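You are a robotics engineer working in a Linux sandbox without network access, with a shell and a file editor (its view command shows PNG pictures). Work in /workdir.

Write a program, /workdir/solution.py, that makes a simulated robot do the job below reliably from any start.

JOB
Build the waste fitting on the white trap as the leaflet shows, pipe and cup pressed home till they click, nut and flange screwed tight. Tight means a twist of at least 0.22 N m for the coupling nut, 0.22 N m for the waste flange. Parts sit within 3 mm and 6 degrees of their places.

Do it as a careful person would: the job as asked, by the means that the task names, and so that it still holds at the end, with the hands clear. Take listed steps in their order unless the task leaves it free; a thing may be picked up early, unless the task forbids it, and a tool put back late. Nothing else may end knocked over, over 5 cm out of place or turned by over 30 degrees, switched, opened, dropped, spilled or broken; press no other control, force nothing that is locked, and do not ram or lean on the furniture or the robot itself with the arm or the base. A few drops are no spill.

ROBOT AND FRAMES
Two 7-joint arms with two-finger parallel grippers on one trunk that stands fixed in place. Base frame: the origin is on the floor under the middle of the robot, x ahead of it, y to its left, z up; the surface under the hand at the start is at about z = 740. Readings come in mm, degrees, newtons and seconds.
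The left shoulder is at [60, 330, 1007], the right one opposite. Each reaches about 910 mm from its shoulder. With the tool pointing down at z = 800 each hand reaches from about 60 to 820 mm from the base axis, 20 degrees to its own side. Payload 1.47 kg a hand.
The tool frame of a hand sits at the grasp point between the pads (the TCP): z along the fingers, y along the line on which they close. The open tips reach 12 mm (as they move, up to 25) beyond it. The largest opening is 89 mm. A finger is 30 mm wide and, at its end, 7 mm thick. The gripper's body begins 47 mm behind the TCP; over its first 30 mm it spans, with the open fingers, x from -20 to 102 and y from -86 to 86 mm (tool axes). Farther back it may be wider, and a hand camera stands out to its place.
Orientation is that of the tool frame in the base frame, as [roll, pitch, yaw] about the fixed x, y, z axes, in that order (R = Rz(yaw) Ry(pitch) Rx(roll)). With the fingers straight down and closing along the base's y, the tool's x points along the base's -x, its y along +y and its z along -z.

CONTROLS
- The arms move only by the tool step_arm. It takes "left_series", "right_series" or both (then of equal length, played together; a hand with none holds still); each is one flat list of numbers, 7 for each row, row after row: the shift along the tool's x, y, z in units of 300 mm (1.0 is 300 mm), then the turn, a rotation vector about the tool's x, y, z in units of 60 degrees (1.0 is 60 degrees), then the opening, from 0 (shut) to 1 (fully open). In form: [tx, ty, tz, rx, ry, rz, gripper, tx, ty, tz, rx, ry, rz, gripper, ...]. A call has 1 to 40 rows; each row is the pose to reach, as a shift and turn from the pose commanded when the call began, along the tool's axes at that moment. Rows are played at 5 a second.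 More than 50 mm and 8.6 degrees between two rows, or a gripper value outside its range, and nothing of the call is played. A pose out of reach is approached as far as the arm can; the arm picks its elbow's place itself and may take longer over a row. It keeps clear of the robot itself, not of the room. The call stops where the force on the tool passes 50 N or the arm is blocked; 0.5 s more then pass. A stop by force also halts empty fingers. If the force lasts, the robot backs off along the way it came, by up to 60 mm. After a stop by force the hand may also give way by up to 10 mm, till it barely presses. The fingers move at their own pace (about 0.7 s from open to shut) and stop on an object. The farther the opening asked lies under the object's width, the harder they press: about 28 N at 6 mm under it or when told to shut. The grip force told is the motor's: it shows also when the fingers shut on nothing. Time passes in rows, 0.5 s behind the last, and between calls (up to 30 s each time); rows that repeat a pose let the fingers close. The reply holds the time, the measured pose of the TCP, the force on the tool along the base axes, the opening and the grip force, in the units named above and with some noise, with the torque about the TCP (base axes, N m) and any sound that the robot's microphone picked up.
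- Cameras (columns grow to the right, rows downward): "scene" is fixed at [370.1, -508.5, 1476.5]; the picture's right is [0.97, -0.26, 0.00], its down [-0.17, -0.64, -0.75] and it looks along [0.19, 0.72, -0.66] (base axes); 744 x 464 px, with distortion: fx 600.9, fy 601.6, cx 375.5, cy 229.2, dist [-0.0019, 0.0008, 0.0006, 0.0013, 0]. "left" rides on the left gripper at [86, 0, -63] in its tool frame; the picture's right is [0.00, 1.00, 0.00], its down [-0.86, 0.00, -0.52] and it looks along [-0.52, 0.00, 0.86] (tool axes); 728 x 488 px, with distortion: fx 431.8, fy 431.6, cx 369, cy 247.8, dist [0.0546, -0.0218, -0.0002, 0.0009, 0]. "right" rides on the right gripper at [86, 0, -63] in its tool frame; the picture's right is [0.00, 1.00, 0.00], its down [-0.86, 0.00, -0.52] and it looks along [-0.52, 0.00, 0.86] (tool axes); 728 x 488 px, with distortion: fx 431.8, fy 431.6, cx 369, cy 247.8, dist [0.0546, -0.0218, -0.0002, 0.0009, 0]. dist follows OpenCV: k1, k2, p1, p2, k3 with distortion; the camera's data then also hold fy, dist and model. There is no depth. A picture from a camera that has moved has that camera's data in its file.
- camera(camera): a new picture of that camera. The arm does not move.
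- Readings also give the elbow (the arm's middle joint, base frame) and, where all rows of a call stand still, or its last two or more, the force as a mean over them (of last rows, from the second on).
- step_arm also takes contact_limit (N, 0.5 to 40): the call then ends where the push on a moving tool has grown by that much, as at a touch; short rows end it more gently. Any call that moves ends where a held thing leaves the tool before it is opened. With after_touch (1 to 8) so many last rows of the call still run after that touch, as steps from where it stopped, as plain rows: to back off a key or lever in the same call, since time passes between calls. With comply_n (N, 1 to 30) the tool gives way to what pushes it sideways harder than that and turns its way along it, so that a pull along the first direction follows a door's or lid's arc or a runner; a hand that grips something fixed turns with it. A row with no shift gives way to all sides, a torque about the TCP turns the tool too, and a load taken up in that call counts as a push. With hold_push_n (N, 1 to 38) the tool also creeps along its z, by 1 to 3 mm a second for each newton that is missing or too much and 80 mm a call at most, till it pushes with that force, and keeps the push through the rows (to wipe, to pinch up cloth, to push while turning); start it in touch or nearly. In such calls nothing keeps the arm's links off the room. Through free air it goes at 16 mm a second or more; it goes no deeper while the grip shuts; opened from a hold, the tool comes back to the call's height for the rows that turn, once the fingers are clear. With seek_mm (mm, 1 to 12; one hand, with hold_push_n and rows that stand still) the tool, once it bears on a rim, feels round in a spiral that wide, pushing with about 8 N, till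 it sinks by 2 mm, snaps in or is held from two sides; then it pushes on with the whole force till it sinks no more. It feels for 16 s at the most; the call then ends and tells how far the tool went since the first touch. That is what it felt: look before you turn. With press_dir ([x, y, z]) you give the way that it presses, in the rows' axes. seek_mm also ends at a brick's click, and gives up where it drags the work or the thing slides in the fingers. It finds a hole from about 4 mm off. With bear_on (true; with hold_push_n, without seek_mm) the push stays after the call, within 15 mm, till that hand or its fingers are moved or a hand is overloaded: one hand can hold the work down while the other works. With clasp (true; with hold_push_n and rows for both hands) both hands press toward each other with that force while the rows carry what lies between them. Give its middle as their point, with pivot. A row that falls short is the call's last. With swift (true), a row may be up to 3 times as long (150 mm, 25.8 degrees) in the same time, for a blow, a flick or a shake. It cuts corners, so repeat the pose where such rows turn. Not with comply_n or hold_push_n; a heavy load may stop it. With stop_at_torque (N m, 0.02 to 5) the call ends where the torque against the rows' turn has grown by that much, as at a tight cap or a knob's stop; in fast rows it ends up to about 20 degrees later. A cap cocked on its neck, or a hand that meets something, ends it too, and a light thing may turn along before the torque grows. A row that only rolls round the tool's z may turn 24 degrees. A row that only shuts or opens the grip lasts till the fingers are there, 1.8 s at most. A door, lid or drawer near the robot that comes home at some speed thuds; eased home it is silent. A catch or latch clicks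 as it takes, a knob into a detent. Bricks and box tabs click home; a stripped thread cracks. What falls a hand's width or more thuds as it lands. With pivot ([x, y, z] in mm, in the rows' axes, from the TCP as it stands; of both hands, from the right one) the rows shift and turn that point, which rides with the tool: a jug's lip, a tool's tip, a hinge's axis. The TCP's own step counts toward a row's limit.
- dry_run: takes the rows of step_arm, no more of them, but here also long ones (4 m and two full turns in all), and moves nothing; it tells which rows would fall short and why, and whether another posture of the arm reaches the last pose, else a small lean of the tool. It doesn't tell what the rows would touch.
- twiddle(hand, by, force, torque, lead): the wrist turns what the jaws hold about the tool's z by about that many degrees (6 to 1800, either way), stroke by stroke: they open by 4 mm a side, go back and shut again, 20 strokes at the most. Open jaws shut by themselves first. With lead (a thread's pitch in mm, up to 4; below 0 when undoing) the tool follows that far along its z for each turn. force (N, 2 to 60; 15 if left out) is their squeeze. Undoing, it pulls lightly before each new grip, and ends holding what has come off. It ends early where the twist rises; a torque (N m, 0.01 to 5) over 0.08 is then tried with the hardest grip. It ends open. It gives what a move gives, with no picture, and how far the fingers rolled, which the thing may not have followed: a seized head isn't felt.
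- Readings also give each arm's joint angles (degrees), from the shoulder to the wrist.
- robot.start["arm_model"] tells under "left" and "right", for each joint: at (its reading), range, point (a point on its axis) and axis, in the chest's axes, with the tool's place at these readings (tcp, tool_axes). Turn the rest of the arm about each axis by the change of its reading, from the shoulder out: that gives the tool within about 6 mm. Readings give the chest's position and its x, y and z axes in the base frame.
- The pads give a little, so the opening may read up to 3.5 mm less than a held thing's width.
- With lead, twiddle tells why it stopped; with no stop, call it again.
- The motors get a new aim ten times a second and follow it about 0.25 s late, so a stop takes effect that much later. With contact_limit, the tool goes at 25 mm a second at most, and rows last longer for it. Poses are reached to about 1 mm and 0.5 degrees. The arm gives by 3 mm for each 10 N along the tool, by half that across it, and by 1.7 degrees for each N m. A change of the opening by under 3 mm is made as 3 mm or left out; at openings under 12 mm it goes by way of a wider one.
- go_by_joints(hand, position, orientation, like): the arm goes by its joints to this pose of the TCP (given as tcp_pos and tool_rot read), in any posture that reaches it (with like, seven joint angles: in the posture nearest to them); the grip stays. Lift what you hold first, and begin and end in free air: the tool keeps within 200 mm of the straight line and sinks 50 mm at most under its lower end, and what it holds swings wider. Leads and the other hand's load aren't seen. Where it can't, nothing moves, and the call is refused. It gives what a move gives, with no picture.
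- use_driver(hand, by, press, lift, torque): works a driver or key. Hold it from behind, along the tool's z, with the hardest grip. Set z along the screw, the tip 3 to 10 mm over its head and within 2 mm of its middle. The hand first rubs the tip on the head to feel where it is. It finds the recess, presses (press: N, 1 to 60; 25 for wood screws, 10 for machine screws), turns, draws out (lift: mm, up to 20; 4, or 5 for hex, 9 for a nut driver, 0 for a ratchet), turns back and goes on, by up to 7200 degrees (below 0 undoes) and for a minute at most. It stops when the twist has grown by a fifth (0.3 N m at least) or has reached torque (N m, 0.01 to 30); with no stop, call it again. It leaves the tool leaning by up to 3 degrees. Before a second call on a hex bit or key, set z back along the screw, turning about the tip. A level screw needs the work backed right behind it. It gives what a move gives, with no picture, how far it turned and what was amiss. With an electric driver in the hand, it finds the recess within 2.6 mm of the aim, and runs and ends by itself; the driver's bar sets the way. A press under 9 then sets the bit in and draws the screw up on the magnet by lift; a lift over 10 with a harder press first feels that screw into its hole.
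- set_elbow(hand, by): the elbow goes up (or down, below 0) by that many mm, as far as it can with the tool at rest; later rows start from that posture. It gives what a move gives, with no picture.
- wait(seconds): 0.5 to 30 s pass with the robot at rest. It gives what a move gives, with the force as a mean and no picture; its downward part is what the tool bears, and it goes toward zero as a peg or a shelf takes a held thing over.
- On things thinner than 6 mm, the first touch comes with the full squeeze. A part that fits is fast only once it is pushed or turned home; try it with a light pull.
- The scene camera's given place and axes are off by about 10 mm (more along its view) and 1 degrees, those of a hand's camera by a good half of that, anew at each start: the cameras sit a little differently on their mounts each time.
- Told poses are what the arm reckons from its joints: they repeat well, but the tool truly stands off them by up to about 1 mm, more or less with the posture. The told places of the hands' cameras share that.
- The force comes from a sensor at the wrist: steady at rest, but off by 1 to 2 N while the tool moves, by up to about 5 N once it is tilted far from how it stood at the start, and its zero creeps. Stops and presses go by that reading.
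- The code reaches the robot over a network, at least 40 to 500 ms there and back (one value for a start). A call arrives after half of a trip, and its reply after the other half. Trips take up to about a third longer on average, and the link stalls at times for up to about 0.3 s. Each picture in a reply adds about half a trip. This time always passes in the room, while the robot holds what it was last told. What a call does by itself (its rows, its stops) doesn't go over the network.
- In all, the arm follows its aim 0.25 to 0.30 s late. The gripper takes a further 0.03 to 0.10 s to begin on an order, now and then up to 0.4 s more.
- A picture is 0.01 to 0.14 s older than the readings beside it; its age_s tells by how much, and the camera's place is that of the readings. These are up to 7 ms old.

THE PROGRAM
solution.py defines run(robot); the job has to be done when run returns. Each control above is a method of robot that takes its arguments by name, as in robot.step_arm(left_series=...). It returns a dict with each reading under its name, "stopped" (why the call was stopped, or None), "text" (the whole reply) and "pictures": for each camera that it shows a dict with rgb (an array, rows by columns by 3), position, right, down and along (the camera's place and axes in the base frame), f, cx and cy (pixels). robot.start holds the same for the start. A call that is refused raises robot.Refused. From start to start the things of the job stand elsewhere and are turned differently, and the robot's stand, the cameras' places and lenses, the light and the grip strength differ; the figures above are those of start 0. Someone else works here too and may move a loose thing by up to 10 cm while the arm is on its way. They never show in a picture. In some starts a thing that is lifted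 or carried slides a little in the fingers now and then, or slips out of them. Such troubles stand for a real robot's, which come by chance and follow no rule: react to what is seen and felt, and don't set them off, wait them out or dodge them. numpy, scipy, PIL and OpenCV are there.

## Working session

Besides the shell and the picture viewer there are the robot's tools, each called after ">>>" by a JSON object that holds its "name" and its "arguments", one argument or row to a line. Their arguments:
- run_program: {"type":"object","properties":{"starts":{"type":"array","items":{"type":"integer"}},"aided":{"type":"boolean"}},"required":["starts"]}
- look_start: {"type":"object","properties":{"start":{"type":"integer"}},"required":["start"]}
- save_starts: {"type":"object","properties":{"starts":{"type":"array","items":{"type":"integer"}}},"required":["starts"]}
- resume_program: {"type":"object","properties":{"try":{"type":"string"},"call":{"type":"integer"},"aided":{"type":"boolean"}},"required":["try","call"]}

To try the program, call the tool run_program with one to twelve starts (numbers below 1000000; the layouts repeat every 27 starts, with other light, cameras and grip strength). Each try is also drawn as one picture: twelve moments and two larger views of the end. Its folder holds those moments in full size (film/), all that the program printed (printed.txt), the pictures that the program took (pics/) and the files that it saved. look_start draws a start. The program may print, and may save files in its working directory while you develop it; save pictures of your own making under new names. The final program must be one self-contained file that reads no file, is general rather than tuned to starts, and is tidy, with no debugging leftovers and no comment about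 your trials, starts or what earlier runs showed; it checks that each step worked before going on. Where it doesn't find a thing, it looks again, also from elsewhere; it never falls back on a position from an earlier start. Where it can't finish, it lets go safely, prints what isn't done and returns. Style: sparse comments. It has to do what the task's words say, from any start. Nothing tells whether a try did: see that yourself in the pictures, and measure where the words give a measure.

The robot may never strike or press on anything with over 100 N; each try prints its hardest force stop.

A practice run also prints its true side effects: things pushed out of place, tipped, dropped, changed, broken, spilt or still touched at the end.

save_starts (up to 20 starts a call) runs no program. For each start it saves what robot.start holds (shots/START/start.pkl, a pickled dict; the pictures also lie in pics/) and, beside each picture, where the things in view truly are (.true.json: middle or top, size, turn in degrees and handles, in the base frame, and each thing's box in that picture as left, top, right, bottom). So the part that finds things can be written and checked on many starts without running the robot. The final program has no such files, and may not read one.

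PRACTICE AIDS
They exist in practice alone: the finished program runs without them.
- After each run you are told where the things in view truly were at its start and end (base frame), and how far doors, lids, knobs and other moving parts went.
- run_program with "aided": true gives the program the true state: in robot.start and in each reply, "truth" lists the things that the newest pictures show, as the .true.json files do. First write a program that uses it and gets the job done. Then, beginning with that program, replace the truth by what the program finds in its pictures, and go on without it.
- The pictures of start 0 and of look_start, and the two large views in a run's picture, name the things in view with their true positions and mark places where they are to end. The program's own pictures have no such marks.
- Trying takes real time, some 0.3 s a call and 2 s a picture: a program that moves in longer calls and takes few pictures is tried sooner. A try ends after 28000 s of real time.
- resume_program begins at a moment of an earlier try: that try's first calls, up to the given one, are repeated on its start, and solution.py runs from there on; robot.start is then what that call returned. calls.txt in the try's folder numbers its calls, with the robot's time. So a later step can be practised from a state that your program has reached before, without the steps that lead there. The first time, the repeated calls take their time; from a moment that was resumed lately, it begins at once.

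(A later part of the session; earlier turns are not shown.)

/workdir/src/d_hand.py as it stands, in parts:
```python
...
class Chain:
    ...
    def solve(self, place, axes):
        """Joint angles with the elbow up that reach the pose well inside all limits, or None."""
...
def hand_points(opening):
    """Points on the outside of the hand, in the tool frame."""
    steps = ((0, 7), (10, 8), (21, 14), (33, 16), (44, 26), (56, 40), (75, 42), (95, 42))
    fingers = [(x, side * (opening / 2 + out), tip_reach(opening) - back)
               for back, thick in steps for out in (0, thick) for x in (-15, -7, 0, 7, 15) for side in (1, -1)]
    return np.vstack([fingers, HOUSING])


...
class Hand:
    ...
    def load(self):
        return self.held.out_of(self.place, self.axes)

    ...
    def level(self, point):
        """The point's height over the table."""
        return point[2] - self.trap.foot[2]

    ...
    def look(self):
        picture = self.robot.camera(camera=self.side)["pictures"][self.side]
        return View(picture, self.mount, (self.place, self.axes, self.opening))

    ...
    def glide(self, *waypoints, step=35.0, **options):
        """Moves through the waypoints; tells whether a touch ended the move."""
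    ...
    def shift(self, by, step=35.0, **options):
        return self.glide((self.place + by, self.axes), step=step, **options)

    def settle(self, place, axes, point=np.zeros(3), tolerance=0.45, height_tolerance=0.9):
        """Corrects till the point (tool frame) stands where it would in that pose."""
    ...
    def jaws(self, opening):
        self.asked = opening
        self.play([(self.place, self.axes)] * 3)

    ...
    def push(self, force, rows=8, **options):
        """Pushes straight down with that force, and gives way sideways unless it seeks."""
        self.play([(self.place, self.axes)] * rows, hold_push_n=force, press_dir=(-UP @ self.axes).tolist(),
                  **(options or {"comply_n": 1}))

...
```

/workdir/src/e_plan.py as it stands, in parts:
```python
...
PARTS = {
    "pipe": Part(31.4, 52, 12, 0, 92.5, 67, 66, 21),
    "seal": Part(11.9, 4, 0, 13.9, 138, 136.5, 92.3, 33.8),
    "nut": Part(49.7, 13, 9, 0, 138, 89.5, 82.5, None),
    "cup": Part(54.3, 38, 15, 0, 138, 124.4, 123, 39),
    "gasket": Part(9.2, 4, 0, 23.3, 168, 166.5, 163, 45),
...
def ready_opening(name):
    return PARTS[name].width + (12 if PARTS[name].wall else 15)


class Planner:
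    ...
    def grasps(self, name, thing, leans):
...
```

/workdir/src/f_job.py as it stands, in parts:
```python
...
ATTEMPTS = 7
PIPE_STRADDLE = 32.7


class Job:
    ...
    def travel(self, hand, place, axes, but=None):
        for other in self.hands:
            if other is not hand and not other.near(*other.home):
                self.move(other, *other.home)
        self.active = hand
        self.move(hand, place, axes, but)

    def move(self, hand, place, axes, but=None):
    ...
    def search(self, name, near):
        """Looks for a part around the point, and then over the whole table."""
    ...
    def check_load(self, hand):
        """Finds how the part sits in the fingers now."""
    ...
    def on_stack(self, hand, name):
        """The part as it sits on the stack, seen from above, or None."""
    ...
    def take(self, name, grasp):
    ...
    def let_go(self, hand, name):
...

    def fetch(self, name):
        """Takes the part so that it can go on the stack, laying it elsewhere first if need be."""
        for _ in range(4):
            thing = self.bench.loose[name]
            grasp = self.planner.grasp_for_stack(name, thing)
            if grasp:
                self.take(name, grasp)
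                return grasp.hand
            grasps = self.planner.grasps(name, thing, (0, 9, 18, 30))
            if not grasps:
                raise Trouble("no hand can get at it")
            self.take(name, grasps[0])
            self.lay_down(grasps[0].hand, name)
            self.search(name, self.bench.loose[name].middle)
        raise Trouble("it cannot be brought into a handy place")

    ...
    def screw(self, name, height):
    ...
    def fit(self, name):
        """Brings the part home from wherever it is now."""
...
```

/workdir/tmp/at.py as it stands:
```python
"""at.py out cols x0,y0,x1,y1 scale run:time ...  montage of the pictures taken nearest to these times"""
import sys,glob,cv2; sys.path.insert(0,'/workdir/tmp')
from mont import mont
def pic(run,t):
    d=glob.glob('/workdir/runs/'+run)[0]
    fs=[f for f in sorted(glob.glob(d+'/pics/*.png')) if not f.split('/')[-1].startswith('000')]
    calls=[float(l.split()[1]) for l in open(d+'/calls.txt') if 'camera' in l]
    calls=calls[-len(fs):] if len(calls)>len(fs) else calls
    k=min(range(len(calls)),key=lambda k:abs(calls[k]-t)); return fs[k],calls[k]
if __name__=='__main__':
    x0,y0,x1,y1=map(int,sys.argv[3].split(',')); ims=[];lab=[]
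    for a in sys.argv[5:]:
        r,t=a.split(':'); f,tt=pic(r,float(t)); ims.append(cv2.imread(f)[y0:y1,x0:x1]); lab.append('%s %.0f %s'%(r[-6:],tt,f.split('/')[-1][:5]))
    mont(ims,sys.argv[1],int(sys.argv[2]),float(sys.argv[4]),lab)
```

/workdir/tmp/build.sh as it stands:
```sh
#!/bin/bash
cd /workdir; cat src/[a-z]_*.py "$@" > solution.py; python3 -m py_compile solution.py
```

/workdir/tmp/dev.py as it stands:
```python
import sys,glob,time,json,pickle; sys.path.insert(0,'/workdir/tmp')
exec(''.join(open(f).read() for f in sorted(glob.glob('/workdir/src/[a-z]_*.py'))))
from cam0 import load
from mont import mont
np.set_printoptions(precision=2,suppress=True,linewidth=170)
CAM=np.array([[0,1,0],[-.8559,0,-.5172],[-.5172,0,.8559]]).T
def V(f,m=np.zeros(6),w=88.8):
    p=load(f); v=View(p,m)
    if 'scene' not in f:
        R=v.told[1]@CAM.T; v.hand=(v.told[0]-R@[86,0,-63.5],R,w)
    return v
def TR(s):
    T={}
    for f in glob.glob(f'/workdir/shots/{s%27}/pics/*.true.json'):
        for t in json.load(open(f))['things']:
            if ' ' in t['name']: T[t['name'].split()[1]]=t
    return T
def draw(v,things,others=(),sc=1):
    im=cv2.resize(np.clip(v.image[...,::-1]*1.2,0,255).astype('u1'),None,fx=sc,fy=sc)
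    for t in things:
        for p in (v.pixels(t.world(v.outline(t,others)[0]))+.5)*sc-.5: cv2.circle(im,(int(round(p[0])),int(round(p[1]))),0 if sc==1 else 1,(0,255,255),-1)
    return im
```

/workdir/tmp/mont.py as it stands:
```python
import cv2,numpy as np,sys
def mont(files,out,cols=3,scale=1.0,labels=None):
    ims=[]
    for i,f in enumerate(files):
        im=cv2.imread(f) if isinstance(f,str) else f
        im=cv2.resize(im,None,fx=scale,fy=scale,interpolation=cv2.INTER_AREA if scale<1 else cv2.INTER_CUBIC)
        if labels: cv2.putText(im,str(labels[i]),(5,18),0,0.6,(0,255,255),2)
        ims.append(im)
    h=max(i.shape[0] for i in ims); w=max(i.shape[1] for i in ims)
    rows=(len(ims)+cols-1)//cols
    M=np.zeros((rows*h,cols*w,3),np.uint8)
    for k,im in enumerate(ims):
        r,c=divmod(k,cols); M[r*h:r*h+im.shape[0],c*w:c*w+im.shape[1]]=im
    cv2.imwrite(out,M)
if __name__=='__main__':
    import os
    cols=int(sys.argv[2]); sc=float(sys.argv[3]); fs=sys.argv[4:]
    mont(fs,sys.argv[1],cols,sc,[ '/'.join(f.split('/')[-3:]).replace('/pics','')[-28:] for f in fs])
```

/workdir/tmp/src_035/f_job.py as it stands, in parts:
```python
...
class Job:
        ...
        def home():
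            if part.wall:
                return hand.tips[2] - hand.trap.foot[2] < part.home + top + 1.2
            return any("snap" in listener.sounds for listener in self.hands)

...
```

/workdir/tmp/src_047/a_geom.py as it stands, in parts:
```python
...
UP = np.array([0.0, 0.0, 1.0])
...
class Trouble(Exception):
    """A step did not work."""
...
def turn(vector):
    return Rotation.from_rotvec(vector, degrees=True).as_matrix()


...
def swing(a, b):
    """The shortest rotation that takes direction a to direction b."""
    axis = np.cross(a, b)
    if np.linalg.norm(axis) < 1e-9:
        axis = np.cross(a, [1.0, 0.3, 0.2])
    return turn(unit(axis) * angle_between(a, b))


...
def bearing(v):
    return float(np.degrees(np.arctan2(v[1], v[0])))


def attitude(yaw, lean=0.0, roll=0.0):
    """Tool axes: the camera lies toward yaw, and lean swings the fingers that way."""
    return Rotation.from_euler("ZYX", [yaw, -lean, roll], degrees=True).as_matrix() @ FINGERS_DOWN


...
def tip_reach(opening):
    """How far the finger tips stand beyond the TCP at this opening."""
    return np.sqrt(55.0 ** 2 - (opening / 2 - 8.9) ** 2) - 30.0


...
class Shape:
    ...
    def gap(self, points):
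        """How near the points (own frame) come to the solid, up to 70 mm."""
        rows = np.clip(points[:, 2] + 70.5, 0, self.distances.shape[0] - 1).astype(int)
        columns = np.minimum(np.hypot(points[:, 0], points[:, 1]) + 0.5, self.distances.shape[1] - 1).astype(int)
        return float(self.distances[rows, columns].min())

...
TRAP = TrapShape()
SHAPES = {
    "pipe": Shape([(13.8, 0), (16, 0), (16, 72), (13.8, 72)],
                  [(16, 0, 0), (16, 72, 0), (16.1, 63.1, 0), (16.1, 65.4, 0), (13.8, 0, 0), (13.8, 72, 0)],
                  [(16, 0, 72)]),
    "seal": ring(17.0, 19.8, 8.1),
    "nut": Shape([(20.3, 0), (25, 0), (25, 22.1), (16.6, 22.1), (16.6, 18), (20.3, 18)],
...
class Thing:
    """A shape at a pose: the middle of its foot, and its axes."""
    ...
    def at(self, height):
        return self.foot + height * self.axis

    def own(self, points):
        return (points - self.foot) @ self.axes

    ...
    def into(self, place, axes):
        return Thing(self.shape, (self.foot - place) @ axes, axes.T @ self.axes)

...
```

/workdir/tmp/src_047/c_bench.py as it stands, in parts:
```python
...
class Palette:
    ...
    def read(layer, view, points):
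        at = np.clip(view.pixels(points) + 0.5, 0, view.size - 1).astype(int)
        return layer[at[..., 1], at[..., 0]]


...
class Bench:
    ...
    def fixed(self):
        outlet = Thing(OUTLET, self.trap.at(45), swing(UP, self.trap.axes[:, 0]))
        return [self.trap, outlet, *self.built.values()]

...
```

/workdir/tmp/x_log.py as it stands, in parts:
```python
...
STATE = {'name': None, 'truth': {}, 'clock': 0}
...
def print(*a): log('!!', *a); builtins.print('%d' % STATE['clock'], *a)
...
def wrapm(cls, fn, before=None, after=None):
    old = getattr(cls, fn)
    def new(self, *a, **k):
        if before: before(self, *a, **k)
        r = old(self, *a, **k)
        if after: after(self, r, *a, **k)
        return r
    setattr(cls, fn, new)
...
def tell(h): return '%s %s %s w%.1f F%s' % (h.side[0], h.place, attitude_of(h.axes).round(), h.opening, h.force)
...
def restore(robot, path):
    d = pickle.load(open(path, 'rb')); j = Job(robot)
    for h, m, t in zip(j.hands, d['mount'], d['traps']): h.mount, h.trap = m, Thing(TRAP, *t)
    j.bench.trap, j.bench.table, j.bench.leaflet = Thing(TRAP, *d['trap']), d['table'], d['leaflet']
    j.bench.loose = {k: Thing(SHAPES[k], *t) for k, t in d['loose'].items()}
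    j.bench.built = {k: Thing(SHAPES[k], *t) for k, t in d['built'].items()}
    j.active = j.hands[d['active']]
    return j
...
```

>>> {"name": "resume_program", "arguments": {
  "try": "047_start6",
  "call": 108,
  "aided": true
}}

```text
start 6: the program ran to its end; ended at 259 s after 47 calls; force stops 0; side effects: none; picture: runs/048_start6/film.png
truly, at the start (base frame, mm): pipe seal middle [716.0, -51.0, 744.0], turned 52.0 degrees; waste gasket middle [575.0, -80.0, 744.0], turned -101.0 degrees; basin plug middle [451.0, -112.0, 755.0], turned -9.0 degrees; tail pipe middle [713.0, 179.0, 756.0], turned 156.0 degrees; coupling nut middle [604.0, 192.0, 751.0], turned 103.0 degrees; waste cup middle [443.0, 58.0, 762.0], turned 125.0 degrees; waste flange middle [583.0, -224.0, 754.0], turned -5.0 degrees
truly, at the end (base frame, mm): pipe seal middle [600.0, 50.0, 879.0], turned 49.0 degrees; waste gasket middle [575.0, -80.0, 744.0], turned -101.0 degrees; basin plug middle [451.0, -112.0, 755.0], turned -9.0 degrees; tail pipe middle [600.0, 50.0, 842.0], turned -106.0 degrees; coupling nut middle [604.0, 192.0, 751.0], turned 103.0 degrees; waste cup middle [443.0, 58.0, 762.0], turned 125.0 degrees; waste flange middle [583.0, -224.0, 754.0], turned -5.0 degrees; leaflet middle [880.0, -61.0, 873.0], turned -95.0 degrees
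217 settle [-0.2 -0.3 -0.2]
221 shift [-0. -0. -9.] w 23.9 tips [106.4 -90.9   1.1] F [-0.1 -0.9  0.3] ('ring', array([ 115.2, -101. ,   -0.3]), 0, 52.0)
225 settle [0.4 0.1 0.3]
227 jaws 0 w 11.8 tips [106.1 -90.9   5.1] F [ 0.4 -0.3  0. ] ('ring', array([ 115.2, -101. ,   -0.3]), 0, 52.0)
229 shift [ 0.  0. 60.] w 12.2 tips [106.2 -91.   64.5] F [-0.2 -0.7 -0.6] ('ring', array([ 115.2, -101. ,   59.7]), 0, 52.0)
235 settle [-0.1  0.2  0.7]
238 settle [ 0.3 -0.5 -0.6]
239 shift [ -0.   -0.  -13.5] w 11.8 tips [ -8.9  10.  141.8] F [ 0.  -0.5  0. ] ('ring', array([ -0.8,  -0. , 136.7]), 1, 49.0)
242 push 9 w 11.8 tips [ -8.9  10.2 139.2] F [-0.6 -0.5  8.5] ('ring', array([  0.2,  -0. , 134.7]), 1, 49.0)
244 jaws 15.100000000000001 w 14.4 tips [ -9.3  10.6 139.1] F [-0.9  0.8 -0.3] ('ring', array([  0.2,  -0. , 134.7]), 1, 49.0)
246 push 2.5 w 14.8 tips [ -9.1  10.3 138.9] F [ 0.7 -0.1  2.3] ('ring', array([  0.2,  -0. , 134.7]), 0, 49.0)
253 shift [ 0.  0. 24.] w 22.0 tips [ -9.7  11.  160.8] F [ 0.2 -0.7 -0.2] ('ring', array([ -0.8,  -0. , 134.7]), 1, 49.0)
254 jaws 0 w 0.0 tips [ -9.7  11.1 161.3] F [ 0.3 -0.6 -0.5] ('ring', array([ -0.8,  -0. , 134.7]), 1, 49.0)
256 shift [ 0.  0. 36.] w 0.0 tips [ -9.9  11.  197.3] F [ 0.4 -0.6 -0.9] ('ring', array([ -0.8,  -0. , 134.7]), 1, 49.0)
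258 <<run_path>.Thing object at 0x7f8371be4290>
258 end w 88.9 tips [  0.1  -1.1 182.4] F [-0.1 -0.8 -0.7] ('ring', array([ -0.8,  -0. , 134.7]), 1, 49.0)
```

```bash
cd /workdir && cat > tmp/x4.py <<'E'

def run(robot):
    j = restore(robot, '/workdir/runs/047_start0/state_nut.pkl')
    h = j.hands[0]; h.asked = 0
    def tr(tag):
        h.look(); T = STATE['truth']
        print(tag, 'w', h.opening, 'tips', h.tips - h.trap.foot, 'F', h.force, h.sounds, [(n, np.array(T[n]['centre']) - [600, 100, 740], T[n]['tilt']) for n in ('nut', 'pipe', 'seal') if n in T])
    tr('start')
    for f in (6, 9, 12, 16, 20, 25):
        h.push(f); tr('push %d' % f)
        if h.level(h.tips) < 100: break
E
tmp/build.sh tmp/x_log.py tmp/x4.py
```

```text
(no output)
```

>>> {"name": "resume_program", "arguments": {
  "try": "047_start0",
  "call": 209,
  "aided": true
}}

```text
start 0: the program ran to its end; ended at 337 s after 11 calls; force stops 0; side effects: wa nut is still touched; picture: runs/049_start0/film.png
truly, at the start (base frame, mm): pipe seal middle [405.0, 234.0, 744.0], turned -121.0 degrees; waste gasket middle [699.0, -19.0, 744.0], turned 45.0 degrees; basin plug middle [619.0, -109.0, 755.0], turned -152.0 degrees; tail pipe middle [612.0, 256.0, 756.0], turned 157.0 degrees; coupling nut middle [715.0, 392.0, 751.0], turned -138.0 degrees; waste cup middle [523.0, -57.0, 762.0], turned 139.0 degrees; waste flange middle [496.0, 97.0, 754.0], turned -131.0 degrees
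truly, at the end (base frame, mm): waste gasket middle [699.0, -19.0, 744.0], turned 45.0 degrees; tail pipe middle [600.0, 100.0, 842.0], turned 45.0 degrees; coupling nut middle [600.0, 100.0, 840.0], turned -155.0 degrees; waste cup middle [523.0, -57.0, 762.0], turned 139.0 degrees; waste flange middle [496.0, 97.0, 754.0], turned -131.0 degrees; leaflet middle [860.0, 47.0, 873.0], turned -91.0 degrees
325 start w 49.6 tips [  0.5  -0.4 118.2] F [ 2.8 -1.   2. ]  [('nut', array([  0.,  -1., 126.]), 0), ('pipe', array([  0.,   0., 102.]), 0), ('seal', array([ 0., -1., 96.]), 0)]
327 push 6 w 49.6 tips [  0.8  -0.4 118.1] F [ 1.8 -0.5  4.5]  [('nut', array([  0.,  -1., 126.]), 0), ('pipe', array([  0.,   0., 102.]), 0), ('seal', array([ 0., -1., 96.]), 0)]
329 push 9 w 49.6 tips [  0.8  -0.2 117.8] F [ 1.5 -0.1  8. ]  [('nut', array([  0.,  -1., 125.]), 1), ('pipe', array([  0.,   0., 102.]), 0), ('seal', array([ 0., -1., 96.]), 0)]
332 push 12 w 49.6 tips [  0.8  -0.2 117.5] F [-0.7  0.9 12.7]  [('nut', array([  0.,  -1., 125.]), 1), ('pipe', array([  0.,   0., 102.]), 0), ('seal', array([ 0., -1., 96.]), 0)]
334 push 16 w 49.6 tips [  0.8  -0.3 116.7] F [ 0.3 -0.4 15. ]  [('nut', array([  0.,  -1., 124.]), 1), ('pipe', array([  0.,   0., 102.]), 0), ('seal', array([ 0., -1., 96.]), 0)]
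336 push 20 w 49.2 tips [ 0.4  0.6 92.6] F [-6.1  4.  15.3]  [('nut', array([  0.,   0., 100.]), 0), ('pipe', array([  0.,   0., 102.]), 0), ('seal', array([ 0., -1., 96.]), 0)]
```

```bash
cd /workdir && tail -3 runs/049_start0/calls.txt; cat > tmp/x4.py <<'E'

def run(robot):
    j = restore(robot, '/workdir/runs/047_start0/state_nut.pkl')
    STATE['name'] = 'nut'
    h = j.hands[0]; h.asked = 0
    def tr(tag):
        h.look(); T = STATE['truth']
        print(tag, 'w', h.opening, 'tips', h.tips - h.trap.foot, 'F', h.force, h.sounds, [(n, np.array(T[n]['centre']) - [600, 100, 740], T[n]['tilt'], T[n]['yaw']) for n in ('nut', 'pipe', 'seal') if n in T])
    h.push(1.5, 5); tr('start')
    j.let_go(h, 'nut')
    seen = j.on_stack(h, 'nut')
    try: j.screw('nut', h.level(seen.foot))
    except Trouble as e: print(e)
    seen = j.on_stack(h, 'nut')
    tr('end')
E
tmp/build.sh tmp/x_log.py tmp/x4.py
```

```text
218 334.4 s camera
219 336.6 s step_arm
220 336.7 s camera
```

>>> {"name": "resume_program", "arguments": {
  "try": "049_start0",
  "call": 220,
  "aided": true
}}

```text
start 0: the program ran to its end; ended at 427 s after 14 calls; force stops 0; side effects: none; picture: runs/050_start0/film.png
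truly, at the start (base frame, mm): pipe seal middle [405.0, 234.0, 744.0], turned -121.0 degrees; waste gasket middle [699.0, -19.0, 744.0], turned 45.0 degrees; basin plug middle [619.0, -109.0, 755.0], turned -152.0 degrees; tail pipe middle [612.0, 256.0, 756.0], turned 157.0 degrees; coupling nut middle [715.0, 392.0, 751.0], turned -138.0 degrees; waste cup middle [523.0, -57.0, 762.0], turned 139.0 degrees; waste flange middle [496.0, 97.0, 754.0], turned -131.0 degrees
truly, at the end (base frame, mm): pipe seal middle [600.0, 99.0, 836.0], turned -116.0 degrees; waste gasket middle [699.0, -19.0, 744.0], turned 45.0 degrees; basin plug middle [619.0, -109.0, 755.0], turned -152.0 degrees; tail pipe middle [600.0, 100.0, 842.0], turned 45.0 degrees; coupling nut middle [600.0, 100.0, 833.0], turned -161.0 degrees; waste cup middle [523.0, -57.0, 762.0], turned 139.0 degrees; waste flange middle [496.0, 97.0, 754.0], turned -131.0 degrees; leaflet middle [860.0, 47.0, 873.0], turned -91.0 degrees
338 start w 49.2 tips [ 0.4  0.6 92.4] F [ 1.7 -0.6  3. ]  [('nut', array([  0.,   0., 100.]), 0, -155.0), ('pipe', array([  0.,   0., 102.]), 0, 45.0), ('seal', array([ 0., -1., 96.]), 0, -116.0)]
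427 end w 88.3 tips [  0.3   0.2 175.1] F [ 0.6 -0.4  0.3]  [('nut', array([ 0.,  0., 93.]), 0, -161.0), ('pipe', array([  0.,   0., 102.]), 0, 45.0), ('seal', array([ 0., -1., 96.]), 0, -116.0)]
```

```bash
cd /workdir && cut -c1-220 runs/050_start0/log.txt
```

```text
 336   >> ['taken']
 336   >> ['taken']
 338 !! start w 49.2 tips [ 0.4  0.6 92.4] F [ 1.7 -0.6  3. ]  [('nut', array([  0.,   0., 100.]), 0, -155.0), ('pipe', array([  0.,   0., 102.]), 0, 45.0), ('seal', array([ 0., -1., 96.]), 0, -116.0)]
 338   let go l [600.2  99.8 854.8] [-20.  -0.   1.] w49.2 F[ 1.7 -0.6  3. ] None
 342   stack [ 0.7  1.6 89.1] 0.68 err [ 0.6  1.  -0.2] tilt 0/0
 422   >> ['fingers rolled: 1081.0', 'strokes: 8', 'stopped: the twist at the wrist rose to the torque asked for']
 427   stack [ 0.3  1.4 81.2] 0.7 err [ 0.2  0.8 -1.1] tilt 0/0
 427 !! end w 88.3 tips [  0.3   0.2 175.1] F [ 0.6 -0.4  0.3]  [('nut', array([ 0.,  0., 93.]), 0, -161.0), ('pipe', array([  0.,   0., 102.]), 0, 45.0), ('seal', array([ 0., -1., 96.]), 0, -116.0)]
```

```bash
cd /workdir
cat > tmp/t9.py <<'E'
from dev import *
import pickle
class R: pass
def job_from(run, name, start):
    r=R(); r.start=pickle.load(open(f'/workdir/shots/{start%27}/start.pkl','rb'))
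    d=pickle.load(open(f'/workdir/runs/{run}/state_{name}.pkl','rb')); j=Job(r)
    for h, m, t in zip(j.hands, d['mount'], d['traps']): h.mount, h.trap = m, Thing(TRAP, *t)
    j.bench.trap, j.bench.table, j.bench.leaflet = Thing(TRAP, *d['trap']), d['table'], d['leaflet']
    j.bench.loose = {k: Thing(SHAPES[k], *t) for k, t in d['loose'].items()}
    j.bench.built = {k: Thing(SHAPES[k], *t) for k, t in d['built'].items()}
    return j
if __name__=='__main__':
    j=job_from('047_start7','pipe',7); b=j.bench; th=b.loose['pipe']
    print(b.trap.foot, bearing(b.trap.axes[:,0]), th.foot, th.axis)
    for grip in (12,20,28,36,44,52,60):
      for lean in (0,18,30,45):
        for yaw in (bearing(th.axis), bearing(-th.axis)):
            axes=attitude(yaw,lean); place=th.at(grip)+(12-tip_reach(31.4))*axes[:,2]
            pts=hand_points(46.4)@axes.T+place
            rs=[min(t.shape.gap(t.own(pts+r*UP)) for r in (0,30,60)) for t in b.fixed()]
            ft=np.abs(b.trap.own(pts))
            print(grip,lean,round(yaw),np.array(rs),[round((ft-box).max(1).min(),1) for box in ([55,70,5],[12,53,32])], [h.chain.solve(place,axes) is not None for h in j.hands]) if lean in (0,45) else 0
E
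cd tmp && python3 t9.py; python3 at.py /workdir/tmp/v.png 2 0,0,728,488 1 047_start7:98 047_start7:104
```

```text
[598.37  99.78 740.63] 0.17530338170506835 [521.25 101.06 756.66] [0.16 0.99 0.  ]
12 0 81 [ 0.   31.38] [np.float64(0.5), np.float64(17.5)] [True, True]
12 0 -99 [ 0.   31.38] [np.float64(0.5), np.float64(17.5)] [True, True]
12 45 81 [ 0.   37.18] [np.float64(-3.0), np.float64(7.6)] [True, True]
12 45 -99 [ 0.   30.76] [np.float64(-3.0), np.float64(5.6)] [True, False]
20 0 81 [ 0.   31.38] [np.float64(0.5), np.float64(17.5)] [True, True]
20 0 -99 [ 0.   31.38] [np.float64(0.5), np.float64(17.5)] [True, True]
20 45 81 [ 0. 35.] [np.float64(-3.0), np.float64(6.4)] [True, True]
20 45 -99 [ 0.   33.17] [np.float64(-3.0), np.float64(5.6)] [True, False]
28 0 81 [ 0.   31.58] [np.float64(0.5), np.float64(17.5)] [True, True]
28 0 -99 [ 0.   31.58] [np.float64(0.5), np.float64(17.5)] [True, True]
28 45 81 [ 0. 34.] [np.float64(-3.0), np.float64(5.6)] [True, True]
28 45 -99 [ 5.  37.2] [np.float64(-3.0), np.float64(6.6)] [True, False]
36 0 81 [ 0.   31.77] [np.float64(0.5), np.float64(17.5)] [True, True]
36 0 -99 [ 0.   31.77] [np.float64(0.5), np.float64(17.5)] [True, True]
36 45 81 [ 0. 32.] [np.float64(-3.0), np.float64(5.6)] [True, True]
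36 45 -99 [ 9.   41.98] [np.float64(-3.0), np.float64(6.2)] [True, False]
44 0 81 [ 0.   31.77] [np.float64(0.5), np.float64(17.0)] [True, True]
44 0 -99 [ 0.   31.77] [np.float64(0.5), np.float64(17.0)] [True, True]
44 45 81 [ 0.   31.39] [np.float64(-3.0), np.float64(5.6)] [True, True]
44 45 -99 [13.   47.15] [np.float64(-3.0), np.float64(7.7)] [True, False]
52 0 81 [ 0.   32.16] [np.float64(0.5), np.float64(15.7)] [True, True]
52 0 -99 [ 0.   32.16] [np.float64(0.5), np.float64(15.7)] [True, True]
52 45 81 [ 0.  31.2] [np.float64(-3.0), np.float64(5.6)] [True, True]
52 45 -99 [16.   53.53] [np.float64(-3.0), np.float64(12.7)] [True, False]
60 0 81 [ 6.59 35.58] [np.float64(0.5), np.float64(15.7)] [True, True]
60 0 -99 [ 6.59 35.58] [np.float64(0.5), np.float64(15.7)] [True, True]
60 45 81 [ 0. 30.] [np.float64(-3.0), np.float64(5.6)] [True, True]
60 45 -99 [20.   60.33] [np.float64(-3.0), np.float64(15.1)] [True, False]
```

View /workdir/tmp/v.png

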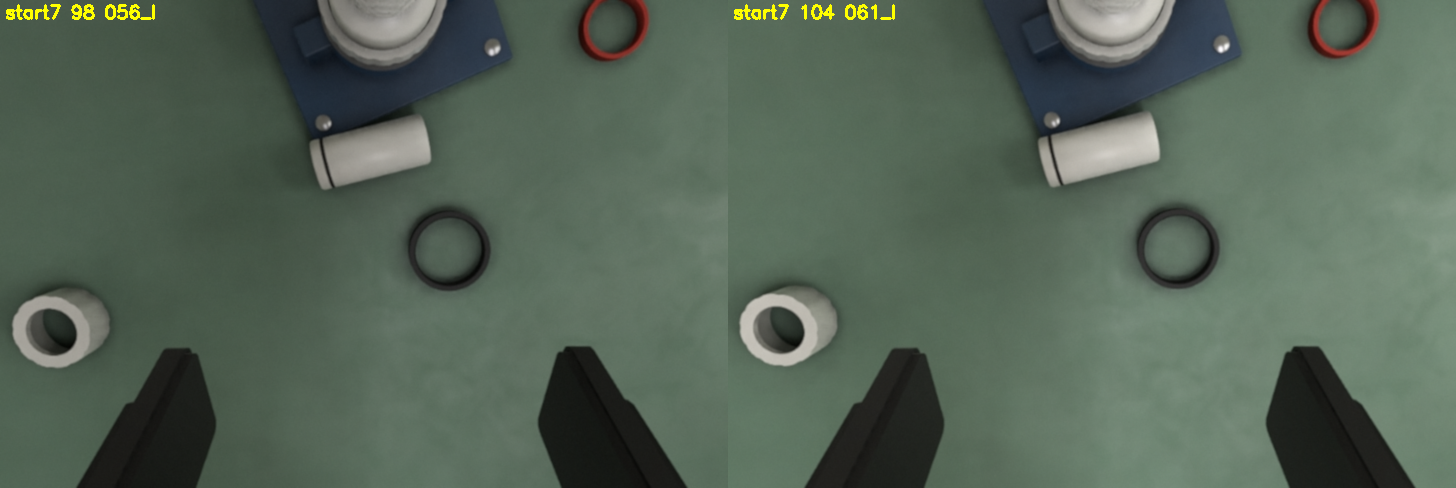

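```bash
cd /workdir/tmp && cat > t10.py <<'E'
from t9 import *
j=job_from('047_start4','flange',4)
print(j.hands[0].chain.limits.T, j.hands[1].chain.limits.T)
for x in (400,450,500):
  for z in (960,1020):
    for yaw in (0,15,-15):
      for g,r in ((0,1),(1,0)):
        G,Rr=j.hands[g],j.hands[r]; s=1 if g==0 else -1
        M=np.array([x,0,z]); T=turn(UP*yaw*s)
        aG=T@attitude(0,0,-s*100); aR=T@attitude(s*90,80)
        out=[]
        for h,a in ((G,aG),(Rr,aR)):
            for back in (0,90):
                q=h.chain.solve(M-back*a[:,2],a); out.append(None if q is None else q.round().astype(int).tolist())
        print(x,z,yaw,g,out)
E
python3 t10.py; grep -n "" ../runs/047_start4/calls.txt | awk '$2>596 && $2<622' | head -30
```

```text
[[-175. -116. -175.   -3. -175.  -95. -175.]
 [ 175.  118.  175.  181.  175.  178.  175.]] [[-175. -116. -175.   -3. -175.  -95. -175.]
 [ 175.  118.  175.  181.  175.  178.  175.]]
400 960 0 0 [[10, 15, 4, 144, 106, 94, -69], [-6, 17, 4, 145, 90, 99, -71], [15, 0, 3, 145, 99, 71, -145], [-1, -5, 3, 148, 85, 81, -142]]
400 960 0 1 [[10, 15, 4, 144, 106, 94, -69], [-7, 17, 4, 145, 90, 99, -71], [15, 0, 3, 145, 99, 71, -145], [-1, -5, 3, 148, 85, 81, -142]]
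400 960 15 0 [[18, 7, 1, 154, 125, 90, -75], [1, 6, 0, 161, 107, 96, -78], [10, 9, 5, 134, 83, 82, -142], [-4, 9, 5, 131, 73, 91, -141]]
400 960 15 1 [[18, 7, 1, 155, 125, 90, -75], [1, 6, 0, 161, 107, 97, -78], [10, 9, 5, 134, 83, 81, -142], [-3, 9, 5, 131, 73, 91, -141]]
400 960 -15 0 [[6, 23, 6, 131, 90, 99, -63], [-7, 27, 6, 128, 78, 104, -64], [24, -8, 1, 153, 120, 60, -150], [9, -21, -1, 163, 102, 68, -142]]
400 960 -15 1 [[6, 23, 6, 131, 90, 99, -63], [-7, 27, 6, 128, 78, 104, -64], [24, -8, 1, 153, 120, 60, -150], [9, -21, -1, 163, 103, 67, -142]]
400 1020 0 0 [[11, 3, 3, 146, 107, 91, -60], [-6, 5, 3, 148, 92, 100, -62], [16, -9, 3, 144, 96, 70, -135], [-1, -14, 2, 147, 84, 83, -132]]
400 1020 0 1 [[11, 3, 3, 146, 107, 91, -60], [-6, 5, 3, 147, 92, 100, -62], [16, -9, 3, 144, 96, 70, -135], [-1, -14, 2, 147, 84, 83, -132]]
400 1020 15 0 [[21, -6, -1, 156, 126, 82, -66], [3, -10, -2, 164, 109, 92, -65], [10, 1, 5, 133, 82, 83, -134], [-4, 2, 4, 129, 73, 94, -133]]
400 1020 15 1 [[21, -6, -1, 156, 126, 82, -66], [3, -10, -2, 164, 109, 92, -65], [10, 1, 5, 133, 82, 83, -134], [-4, 2, 4, 130, 73, 94, -133]]
400 1020 -15 0 [[6, 13, 5, 133, 92, 99, -56], [-7, 18, 6, 130, 81, 106, -57], [27, -18, 0, 152, 114, 54, -138], [10, -32, -1, 162, 98, 64, -129]]
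400 1020 -15 1 [[6, 13, 5, 133, 92, 99, -56], [-7, 18, 6, 130, 80, 106, -57], [27, -18, 0, 152, 115, 53, -138], [10, -32, -1, 162, 98, 64, -129]]
450 960 0 0 [[6, 21, 6, 134, 104, 92, -66], [-8, 22, 6, 135, 91, 98, -67], [11, 8, 5, 136, 96, 72, -143], [-3, 3, 4, 138, 85, 81, -141]]
450 960 0 1 [[6, 21, 6, 134, 104, 92, -66], [-8, 22, 6, 135, 91, 98, -67], [11, 8, 5, 136, 96, 72, -143], [-3, 3, 4, 138, 85, 81, -141]]
450 960 15 0 [[13, 13, 3, 145, 123, 88, -72], [-1, 12, 2, 152, 107, 95, -75], [7, 17, 6, 123, 81, 82, -140], [-4, 17, 6, 120, 72, 91, -138]]
450 960 15 1 [[13, 13, 3, 145, 122, 88, -72], [-1, 12, 2, 152, 107, 95, -75], [7, 17, 6, 123, 81, 82, -140], [-4, 17, 6, 120, 72, 91, -138]]
450 960 -15 0 [[3, 29, 7, 121, 89, 98, -59], [-8, 33, 7, 117, 79, 104, -59], [19, 0, 3, 145, 116, 61, -148], [5, -11, 1, 154, 102, 69, -143]]
450 960 -15 1 [[3, 29, 7, 121, 89, 98, -59], [-8, 33, 7, 117, 79, 104, -59], [19, 0, 3, 145, 116, 61, -148], [5, -11, 1, 154, 102, 69, -143]]
450 1020 0 0 [[8, 11, 5, 136, 105, 91, -58], [-7, 12, 5, 138, 93, 99, -59], [12, 0, 4, 135, 94, 72, -134], [-3, -5, 4, 137, 84, 83, -132]]
450 1020 0 1 [[8, 11, 5, 136, 105, 91, -58], [-7, 12, 5, 138, 93, 99, -59], [12, 0, 4, 135, 94, 72, -134], [-3, -5, 4, 137, 84, 83, -132]]
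450 1020 15 0 [[16, 2, 2, 147, 123, 83, -64], [1, -1, 1, 154, 109, 92, -65], [7, 10, 6, 123, 80, 84, -132], [-4, 10, 5, 119, 72, 94, -131]]
450 1020 15 1 [[16, 2, 2, 147, 123, 83, -64], [1, -1, 1, 154, 109, 92, -65], [7, 10, 6, 123, 81, 84, -132], [-4, 10, 5, 119, 72, 94, -131]]
450 1020 -15 0 [[4, 20, 7, 123, 91, 99, -53], [-8, 25, 7, 119, 81, 106, -53], [21, -9, 2, 144, 111, 57, -138], [7, -20, 1, 152, 98, 67, -132]]
450 1020 -15 1 [[4, 20, 7, 123, 91, 99, -53], [-8, 25, 7, 119, 81, 106, -53], [21, -9, 2, 144, 111, 57, -138], [7, -20, 1, 152, 98, 67, -132]]
500 960 0 0 [[4, 27, 7, 124, 102, 91, -62], [-8, 28, 7, 125, 91, 97, -63], [8, 15, 7, 126, 93, 72, -140], [-4, 11, 6, 128, 84, 81, -139]]
500 960 0 1 [[4, 27, 7, 124, 102, 91, -62], [-8, 28, 7, 125, 91, 97, -63], [8, 15, 7, 126, 94, 72, -140], [-4, 11, 6, 128, 84, 81, -139]]
500 960 15 0 [[10, 19, 5, 136, 120, 86, -69], [-3, 18, 4, 142, 107, 93, -72], [5, 24, 7, 113, 79, 83, -136], [-5, 25, 6, 109, 71, 91, -135]]
500 960 15 1 [[10, 19, 5, 136, 120, 86, -69], [-3, 18, 4, 142, 107, 93, -72], [5, 24, 7, 113, 79, 83, -136], [-5, 25, 6, 109, 71, 91, -135]]
500 960 -15 0 [[2, 35, 8, 110, 88, 98, -55], [-8, 40, 8, 106, 79, 104, -54], [14, 7, 5, 135, 112, 61, -146], [2, -2, 3, 144, 101, 70, -142]]
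500 960 -15 1 [[2, 35, 8, 110, 88, 98, -55], [-8, 40, 8, 106, 79, 104, -54], [14, 7, 5, 135, 112, 61, -146], [3, -2, 3, 144, 101, 70, -142]]
500 1020 0 0 [[5, 18, 7, 126, 104, 90, -55], [-8, 19, 6, 128, 93, 98, -56], [9, 8, 6, 125, 92, 72, -132], [-4, 4, 5, 127, 83, 82, -131]]
500 1020 0 1 [[5, 18, 7, 126, 104, 90, -55], [-8, 19, 6, 128, 93, 98, -56], [9, 8, 6, 125, 92, 72, -132], [-4, 4, 5, 127, 83, 82, -131]]
500 1020 15 0 [[12, 9, 4, 137, 121, 82, -62], [-2, 7, 3, 145, 109, 91, -63], [6, 18, 6, 112, 79, 85, -129], [-5, 19, 6, 108, 72, 94, -128]]
500 1020 15 1 [[12, 9, 4, 137, 121, 82, -62], [-2, 7, 3, 145, 109, 91, -63], [6, 18, 6, 112, 79, 85, -129], [-5, 19, 6, 108, 72, 94, -128]]
500 1020 -15 0 [[2, 28, 8, 112, 90, 99, -49], [-8, 32, 7, 108, 82, 105, -49], [16, 0, 4, 135, 108, 58, -136], [4, -10, 2, 143, 97, 68, -132]]
500 1020 -15 1 [[2, 28, 8, 112, 90, 99, -49], [-8, 32, 7, 108, 82, 105, -49], [16, 0, 4, 135, 108, 58, -136], [4, -10, 2, 143, 97, 68, -132]]
315:315 598.2 s step_arm
316:316 598.4 s camera
317:317 601.5 s step_arm
318:318 601.8 s camera
319:319 606.5 s step_arm
320:320 606.7 s camera
321:321 610.8 s step_arm
322:322 611.0 s camera
323:323 613.8 s step_arm
324:324 614.0 s camera
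325:325 615.2 s step_arm
326:326 617.0 s step_arm
327:327 618.6 s step_arm
328:328 620.1 s step_arm
329:329 620.4 s camera
```

```bash
cd /workdir && python3 - <<'E'
p='src/f_job.py'; s=open(p).read()
s=s.replace('''    def fetch(self, name):''','''    def hand_over(self, giver, name):
        """Rights a part that is held upside down: the hands meet level, and the other one takes its top."""
        part, side = PARTS[name], np.sign(giver.home[0][1])
        taker = next(hand for hand in self.hands if hand is not giver)
        axes, offered = attitude(90 * side, 80), attitude(0, 0, -100 * side)
        offered = swing(offered @ giver.held.axis, -axes[:, 2]) @ offered
        self.travel(giver, MEETING - offered @ giver.held.middle, offered)
        self.check_load(giver)
        load = giver.load
        place = load.at(part.grip) + (part.deep - tip_reach(part.width)) * axes[:, 2]
        taker.asked = ready_opening(name)
        self.move(taker, place - 90 * axes[:, 2], axes)
        taker.glide((place - 40 * axes[:, 2], axes), step=12)
        if not taker.glide((place, axes), step=5, contact_limit=5):
            taker.settle(place, axes, tolerance=0.8)
            taker.jaws(0)
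        taken, leaver = abs(taker.opening - part.width) < 2.2, taker
        if taken:
            self.active, leaver, giver.held = taker, giver, None
            taker.held, taker.taken = load.into(taker.place, taker.axes), attitude(0)
        leaver.jaws(ready_opening(name))
        leaver.shift(-90 * leaver.axes[:, 2], step=12)
        if not taken:
            raise Trouble("the other hand did not get it")
        self.check_load(taker)

    def fetch(self, name):''')
s=s.replace("PIPE_STRADDLE = 32.7\n","PIPE_STRADDLE = 32.7\nMEETING = np.array([470.0, 0.0, 1030.0])\n")
open(p,'w').write(s)
E
cat > tmp/x4.py <<'E'

def run(robot):
    j = restore(robot, '/workdir/runs/047_start4/state_flange.pkl')
    STATE['name'] = n = 'flange'
    j.upset.add(n)
    j.search(n, np.array([707, -447, 740.]))
    g = j.planner.grasps(n, j.bench.loose[n], (0, 9, 18, 30))[0]
    j.take(n, g)
    wrapm(Hand, 'jaws', after=lambda h, r, f: print('jaws', tell(h), h.joints.round()))
    wrapm(Job, 'move', after=lambda j, r, h, *a: print('move', tell(h), h.joints.round()))
    j.hand_over(g.hand, n)
    for h in j.hands: h.look()
    j.fit(n)
    print('done')
E
tmp/build.sh tmp/x_log.py tmp/x4.py
```

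```text
(no output)
```

>>> {"name": "resume_program", "arguments": {
  "try": "047_start4",
  "call": 320,
  "aided": true
}}

```text
start 4: the program crashed; ended at 630 s after 14 calls; force stops 0; side effects: none; picture: runs/051_start4/film.png
truly, at the start (base frame, mm): pipe seal middle [575.0, 217.0, 744.0], turned -130.0 degrees; waste gasket middle [514.0, -177.0, 744.0], turned 122.0 degrees; basin plug middle [716.0, -178.0, 755.0], turned -174.0 degrees; tail pipe middle [589.0, 125.0, 756.0], turned 127.0 degrees; coupling nut middle [716.0, 96.0, 751.0], turned -170.0 degrees; waste cup middle [611.0, -172.0, 762.0], turned -142.0 degrees; waste flange middle [705.0, -384.0, 754.0], turned 136.0 degrees
truly, at the end (base frame, mm): pipe seal middle [600.0, -50.0, 836.0], turned -151.0 degrees; waste gasket middle [600.0, -51.0, 908.0], turned 141.0 degrees; basin plug middle [716.0, -178.0, 755.0], turned -174.0 degrees; tail pipe middle [600.0, -50.0, 842.0], turned 61.0 degrees; coupling nut middle [600.0, -50.0, 833.0], turned 158.0 degrees; waste cup middle [600.0, -50.0, 886.0], turned -155.0 degrees; waste flange middle [625.0, -172.0, 764.0], turned 179.0 degrees; leaflet middle [903.0, -97.0, 873.0], turned -91.0 degrees
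Traceback (most recent call last):
  File "solution.py", line 1480, in run
    j.hand_over(g.hand, n)
    ~~~~~~~~~~~^^^^^^^^^^^
  File "solution.py", line 1180, in hand_over
    self.travel(giver, MEETING - offered @ giver.held.middle, offered)
    ~~~~~~~~~~~^^^^^^^^^^^^^^^^^^^^^^^^^^^^^^^^^^^^^^^^^^^^^^^^^^^^^^^
  File "solution.py", line 985, in travel
    self.move(hand, place, axes, but)
    ~~~~~~~~~^^^^^^^^^^^^^^^^^^^^^^^^
  File "solution.py", line 1430, in new
    r = old(self, *a, **k)
  File "solution.py", line 996, in move
    hand.glide(*self.planner.route(hand, place, axes, but))
    ~~~~~~~~~~^^^^^^^^^^^^^^^^^^^^^^^^^^^^^^^^^^^^^^^^^^^^^
  File "solution.py", line 772, in glide
    self.play(poses[:count], **options)
    ~~~~~~~~~^^^^^^^^^^^^^^^^^^^^^^^^^^
  File "solution.py", line 747, in play
    self.note(self.robot.step_arm(**{self.side + "_series": list(map(float, series))}, **options))
    ~~~~~~~~~^^^^^^^^^^^^^^^^^^^^^^^^^^^^^^^^^^^^^^^^^^^^^^^^^^^^^^^^^^^^^^^^^^^^^^^^^^^^^^^^^^^^^
  File "solution.py", line 1430, in new
    r = old(self, *a, **k)
  File "solution.py", line 1416, in _loud
    return _note(self, reply)
  File "solution.py", line 719, in note
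    raise Trouble("it slipped out of the fingers")
<run_path>.Trouble: it slipped out of the fingers
```

```bash
cd /workdir && cut -c1-220 runs/051_start4/log.txt; ls runs/051_start4/pics
```

```text
 606   >> ['taken']
 606   >> ['taken']
 608 loose flange(706,-447,t180 b-32) plug(715,-178)
 608 take right [ 706.8 -447.1  762. ] [-15.  -0.   0.] effort 0
 625   load [-0.1  0.2  1. ] turn 0.4 [0.57, 0.57] w 58.8 err [-0.6 -0.1 -1.6] tilt 180/180
 629   >> ['heard: thud', 'stopped in row 14 (right hand): the held thing left the tool']
363_right.json
363_right.png
365_right.json
365_right.png
368_right.json
368_right.png
370_right.json
370_right.png
377_right.json
377_right.png
```

```bash
cd /workdir && ls runs | tail -4 && tail -16 runs/051_start4/calls.txt && ls runs/051_start4/film && grep -c "" src/*.py && grep -n "hand_over" src/*.py; grep -h "left the tool\|slipped" runs/0[3-4]*/log.txt runs/0[3-4]*/printed.txt 2>/dev/null | head -0; for d in runs/03[2-9]* runs/04* runs/05*; do n=$(cat $d/log.txt $d/printed.txt 2>/dev/null | grep -c "thud"); [ $n -gt 0 ] && echo $d $n; done
```

```text
048_start6
049_start0
050_start0
051_start4
319 606.5 s step_arm
320 606.7 s camera
321 608.4 s step_arm
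322 608.6 s camera
323 613.1 s step_arm
324 613.4 s camera
325 617.0 s step_arm
326 617.2 s camera
327 618.4 s step_arm
328 619.3 s step_arm
329 621.1 s step_arm
330 622.1 s step_arm
331 623.9 s step_arm
332 625.5 s step_arm
333 625.7 s camera
334 629.4 s step_arm
00_0s.png
01_26s.png
02_49s.png
03_83s.png
04_116s.png
05_146s.png
06_182s.png
07_226s.png
08_282s.png
09_420s.png
10_518s.png
11_630s.png
src/a_geom.py:215
src/b_view.py:169
src/c_bench.py:233
src/d_hand.py:210
src/e_plan.py:131
src/f_job.py:443
src/f_job.py:216:    def hand_over(self, giver, name):
runs/034_start20 2
runs/035_start3 2
runs/047_start1 1
runs/047_start3 1
runs/047_start4 2
runs/047_start6 1
runs/051_start4 1
```

View /workdir/runs/051_start4/pics/377_right.png

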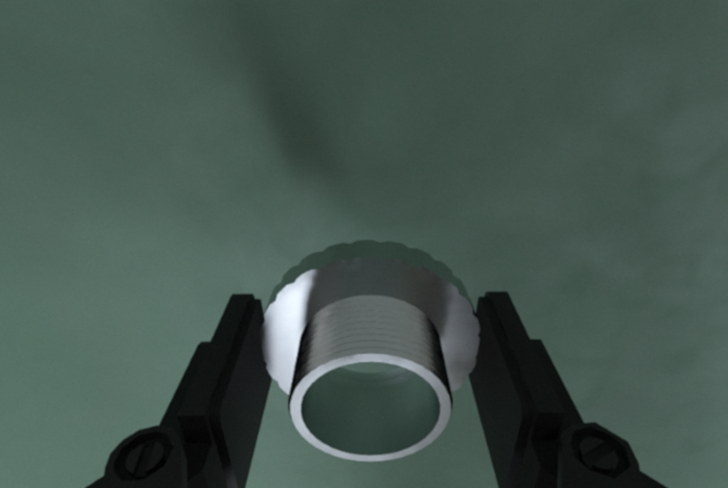

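```bash
cd /workdir
cat tmp/t8.py; echo ------; cat tmp/t4.py; ls tmp; python3 - <<'E'
import json,glob
for s in (0,1,7):
  for f in glob.glob(f'/workdir/shots/{s}/pics/*.true.json'):
    d=json.load(open(f)); print(s,f[-22:],[k for k in d], [t['name'] for t in d['things']])
E
```

```text
exec(open('/workdir/tmp/dev.py').read())
M={'left':np.array([3.2,3.6,5.5,0,-.1,.1]),'right':np.array([3,-2.2,6,-.1,.1,-.2])}
T={'left':[599.9,50.4,739.4],'right':[599.6,50.3,739.6]}
pics=dict(pipe=['123_left','139_left'],seal=['171_right','194_right'],nut=['220_left','234_left'],cup=['260_left','274_left'],gasket=['303_left','316_left'],flange=['350_right','357_right'],plug=['385_right'])
names=list(PARTS)
for k,name in enumerate(names):
  for f in pics[name]+(pics[names[k-1]][-1:] if k else []):
    side=f.split('_')[1]; v=V(f'/workdir/runs/032_start8/pics/{f}.png',M[side])
    trap=Thing(TRAP,T[side]); part=PARTS[name]
    others=[trap]+[Thing(SHAPES[n],trap.at(PARTS[n].home)) for n in names[:k]]
    middle, span = (part.rests + part.home) / 2, (part.rests - part.home) / 2 + 3
    thing = Thing(SHAPES[name], trap.at(middle))
    thing,r = v.slide(thing, lattice(0.7, 1.5, 1.5, span), others)
    thing, support = v.fit(thing, [0.7, 0.7, 2, 3, 3, 0.01], others=others)
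    rr=dict(pipe=15,seal=18.4,nut=21,cup=21.6,gasket=26.1,flange=24,plug=6)[name]
    pts=thing.world(circle(rr,SHAPES[name].height,40)[0]); pts=pts[v.shows(pts,others)]
    P=palette(v)
    print(name,f,'present' if f in pics[name] else 'ABSENT ','%.2f %.2f'%(r,support),thing.foot-trap.foot,'n',len(pts),'red %.2f things %.2f'%(P.read(P.red,v,pts).mean(),P.read(P.things,v,pts).mean()),'light',np.percentile(P.read(P.light,v,pts),[20,50,80]))
------
from dev import *
for s in map(int,sys.argv[1:]):
    t0=time.time(); vs=[V(f) for f in sorted(glob.glob(f'runs/009_start{s}/pics/*.png'))[3:]]
    b=Bench(); b.find_trap(vs); b.find_leaflet(vs); T=TR(s)
    print(s,b.trap.foot,round(bearing(b.trap.axes[:,0]),1),'leaf',bearing(b.leaflet[0][:,0]),b.leaflet[1:],round(time.time()-t0,1))
    S=[x for v in vs for x in b.sightings(v,list(SHAPES),False)]
    line=''
    for n in SHAPES:
        ok=[x[0] for x in S if x[1]==n and np.linalg.norm(x[2].middle[:2]-T[n]['centre'][:2])<16]
        bad=[(x[0],min(T,key=lambda k:np.linalg.norm(x[2].middle[:2]-T[k]['centre'][:2]))) for x in S if x[1]==n and np.linalg.norm(x[2].middle[:2]-T[n]['centre'][:2])>=16]
        line+=' %s %.2f(%d)'%(n,max(ok or [0]),len(ok))+(' BAD %.2f@%s'%max(bad) if bad else '')+' |'
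    print('   ',line,sorted({round(bearing(x[2].axis)/10)*10 for x in S if x[1]=='pipe'}),round(time.time()-t0,1))
at.py
build.sh
cam0.py
dev.py
geo.py
geo_parts.py
geo_pipe.py
geo_trap.py
lib0.py
m.png
m1.png
mont.py
o1.txt
o2.txt
pal27.png
pal28.png
pal29.png
pal30.png
pal31.png
pal32.png
pal33.png
pal34.png
pal35.png
pal36.png
pal37.png
pal38.png
src_035
src_047
t1.py
t10.py
t2.py
t3.py
t4.py
t5.py
t6.py
t7.py
t8.py
t9.py
trap8.pkl
v.png
x1.py
x2.py
x3.py
x4.py
x_common.py
x_log.py
0 cs/000_scene.true.json ['time_s', 'things'] ['pipe seal', 'waste gasket', 'basin plug', 'tail pipe', 'coupling nut', 'waste cup', 'waste flange']
0 cs/000_right.true.json ['time_s', 'things'] ['pipe seal', 'waste gasket', 'basin plug', 'tail pipe', 'coupling nut', 'waste cup', 'waste flange']
0 ics/000_left.true.json ['time_s', 'things'] ['pipe seal', 'waste gasket', 'basin plug', 'tail pipe', 'coupling nut', 'waste cup', 'waste flange']
1 cs/000_scene.true.json ['time_s', 'things'] ['pipe seal', 'waste gasket', 'basin plug', 'tail pipe', 'coupling nut', 'waste cup', 'waste flange']
1 cs/000_right.true.json ['time_s', 'things'] ['pipe seal', 'waste gasket', 'basin plug', 'tail pipe', 'coupling nut', 'waste cup', 'waste flange']
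1 ics/000_left.true.json ['time_s', 'things'] ['pipe seal', 'waste gasket', 'basin plug', 'tail pipe', 'coupling nut', 'waste cup', 'waste flange']
7 cs/000_scene.true.json ['time_s', 'things'] ['pipe seal', 'waste gasket', 'basin plug', 'tail pipe', 'coupling nut', 'waste cup', 'waste flange']
7 cs/000_right.true.json ['time_s', 'things'] ['pipe seal', 'waste gasket', 'basin plug', 'tail pipe', 'coupling nut', 'waste cup', 'waste flange']
7 ics/000_left.true.json ['time_s', 'things'] ['pipe seal', 'waste gasket', 'basin plug', 'tail pipe', 'coupling nut', 'waste cup', 'waste flange']
```

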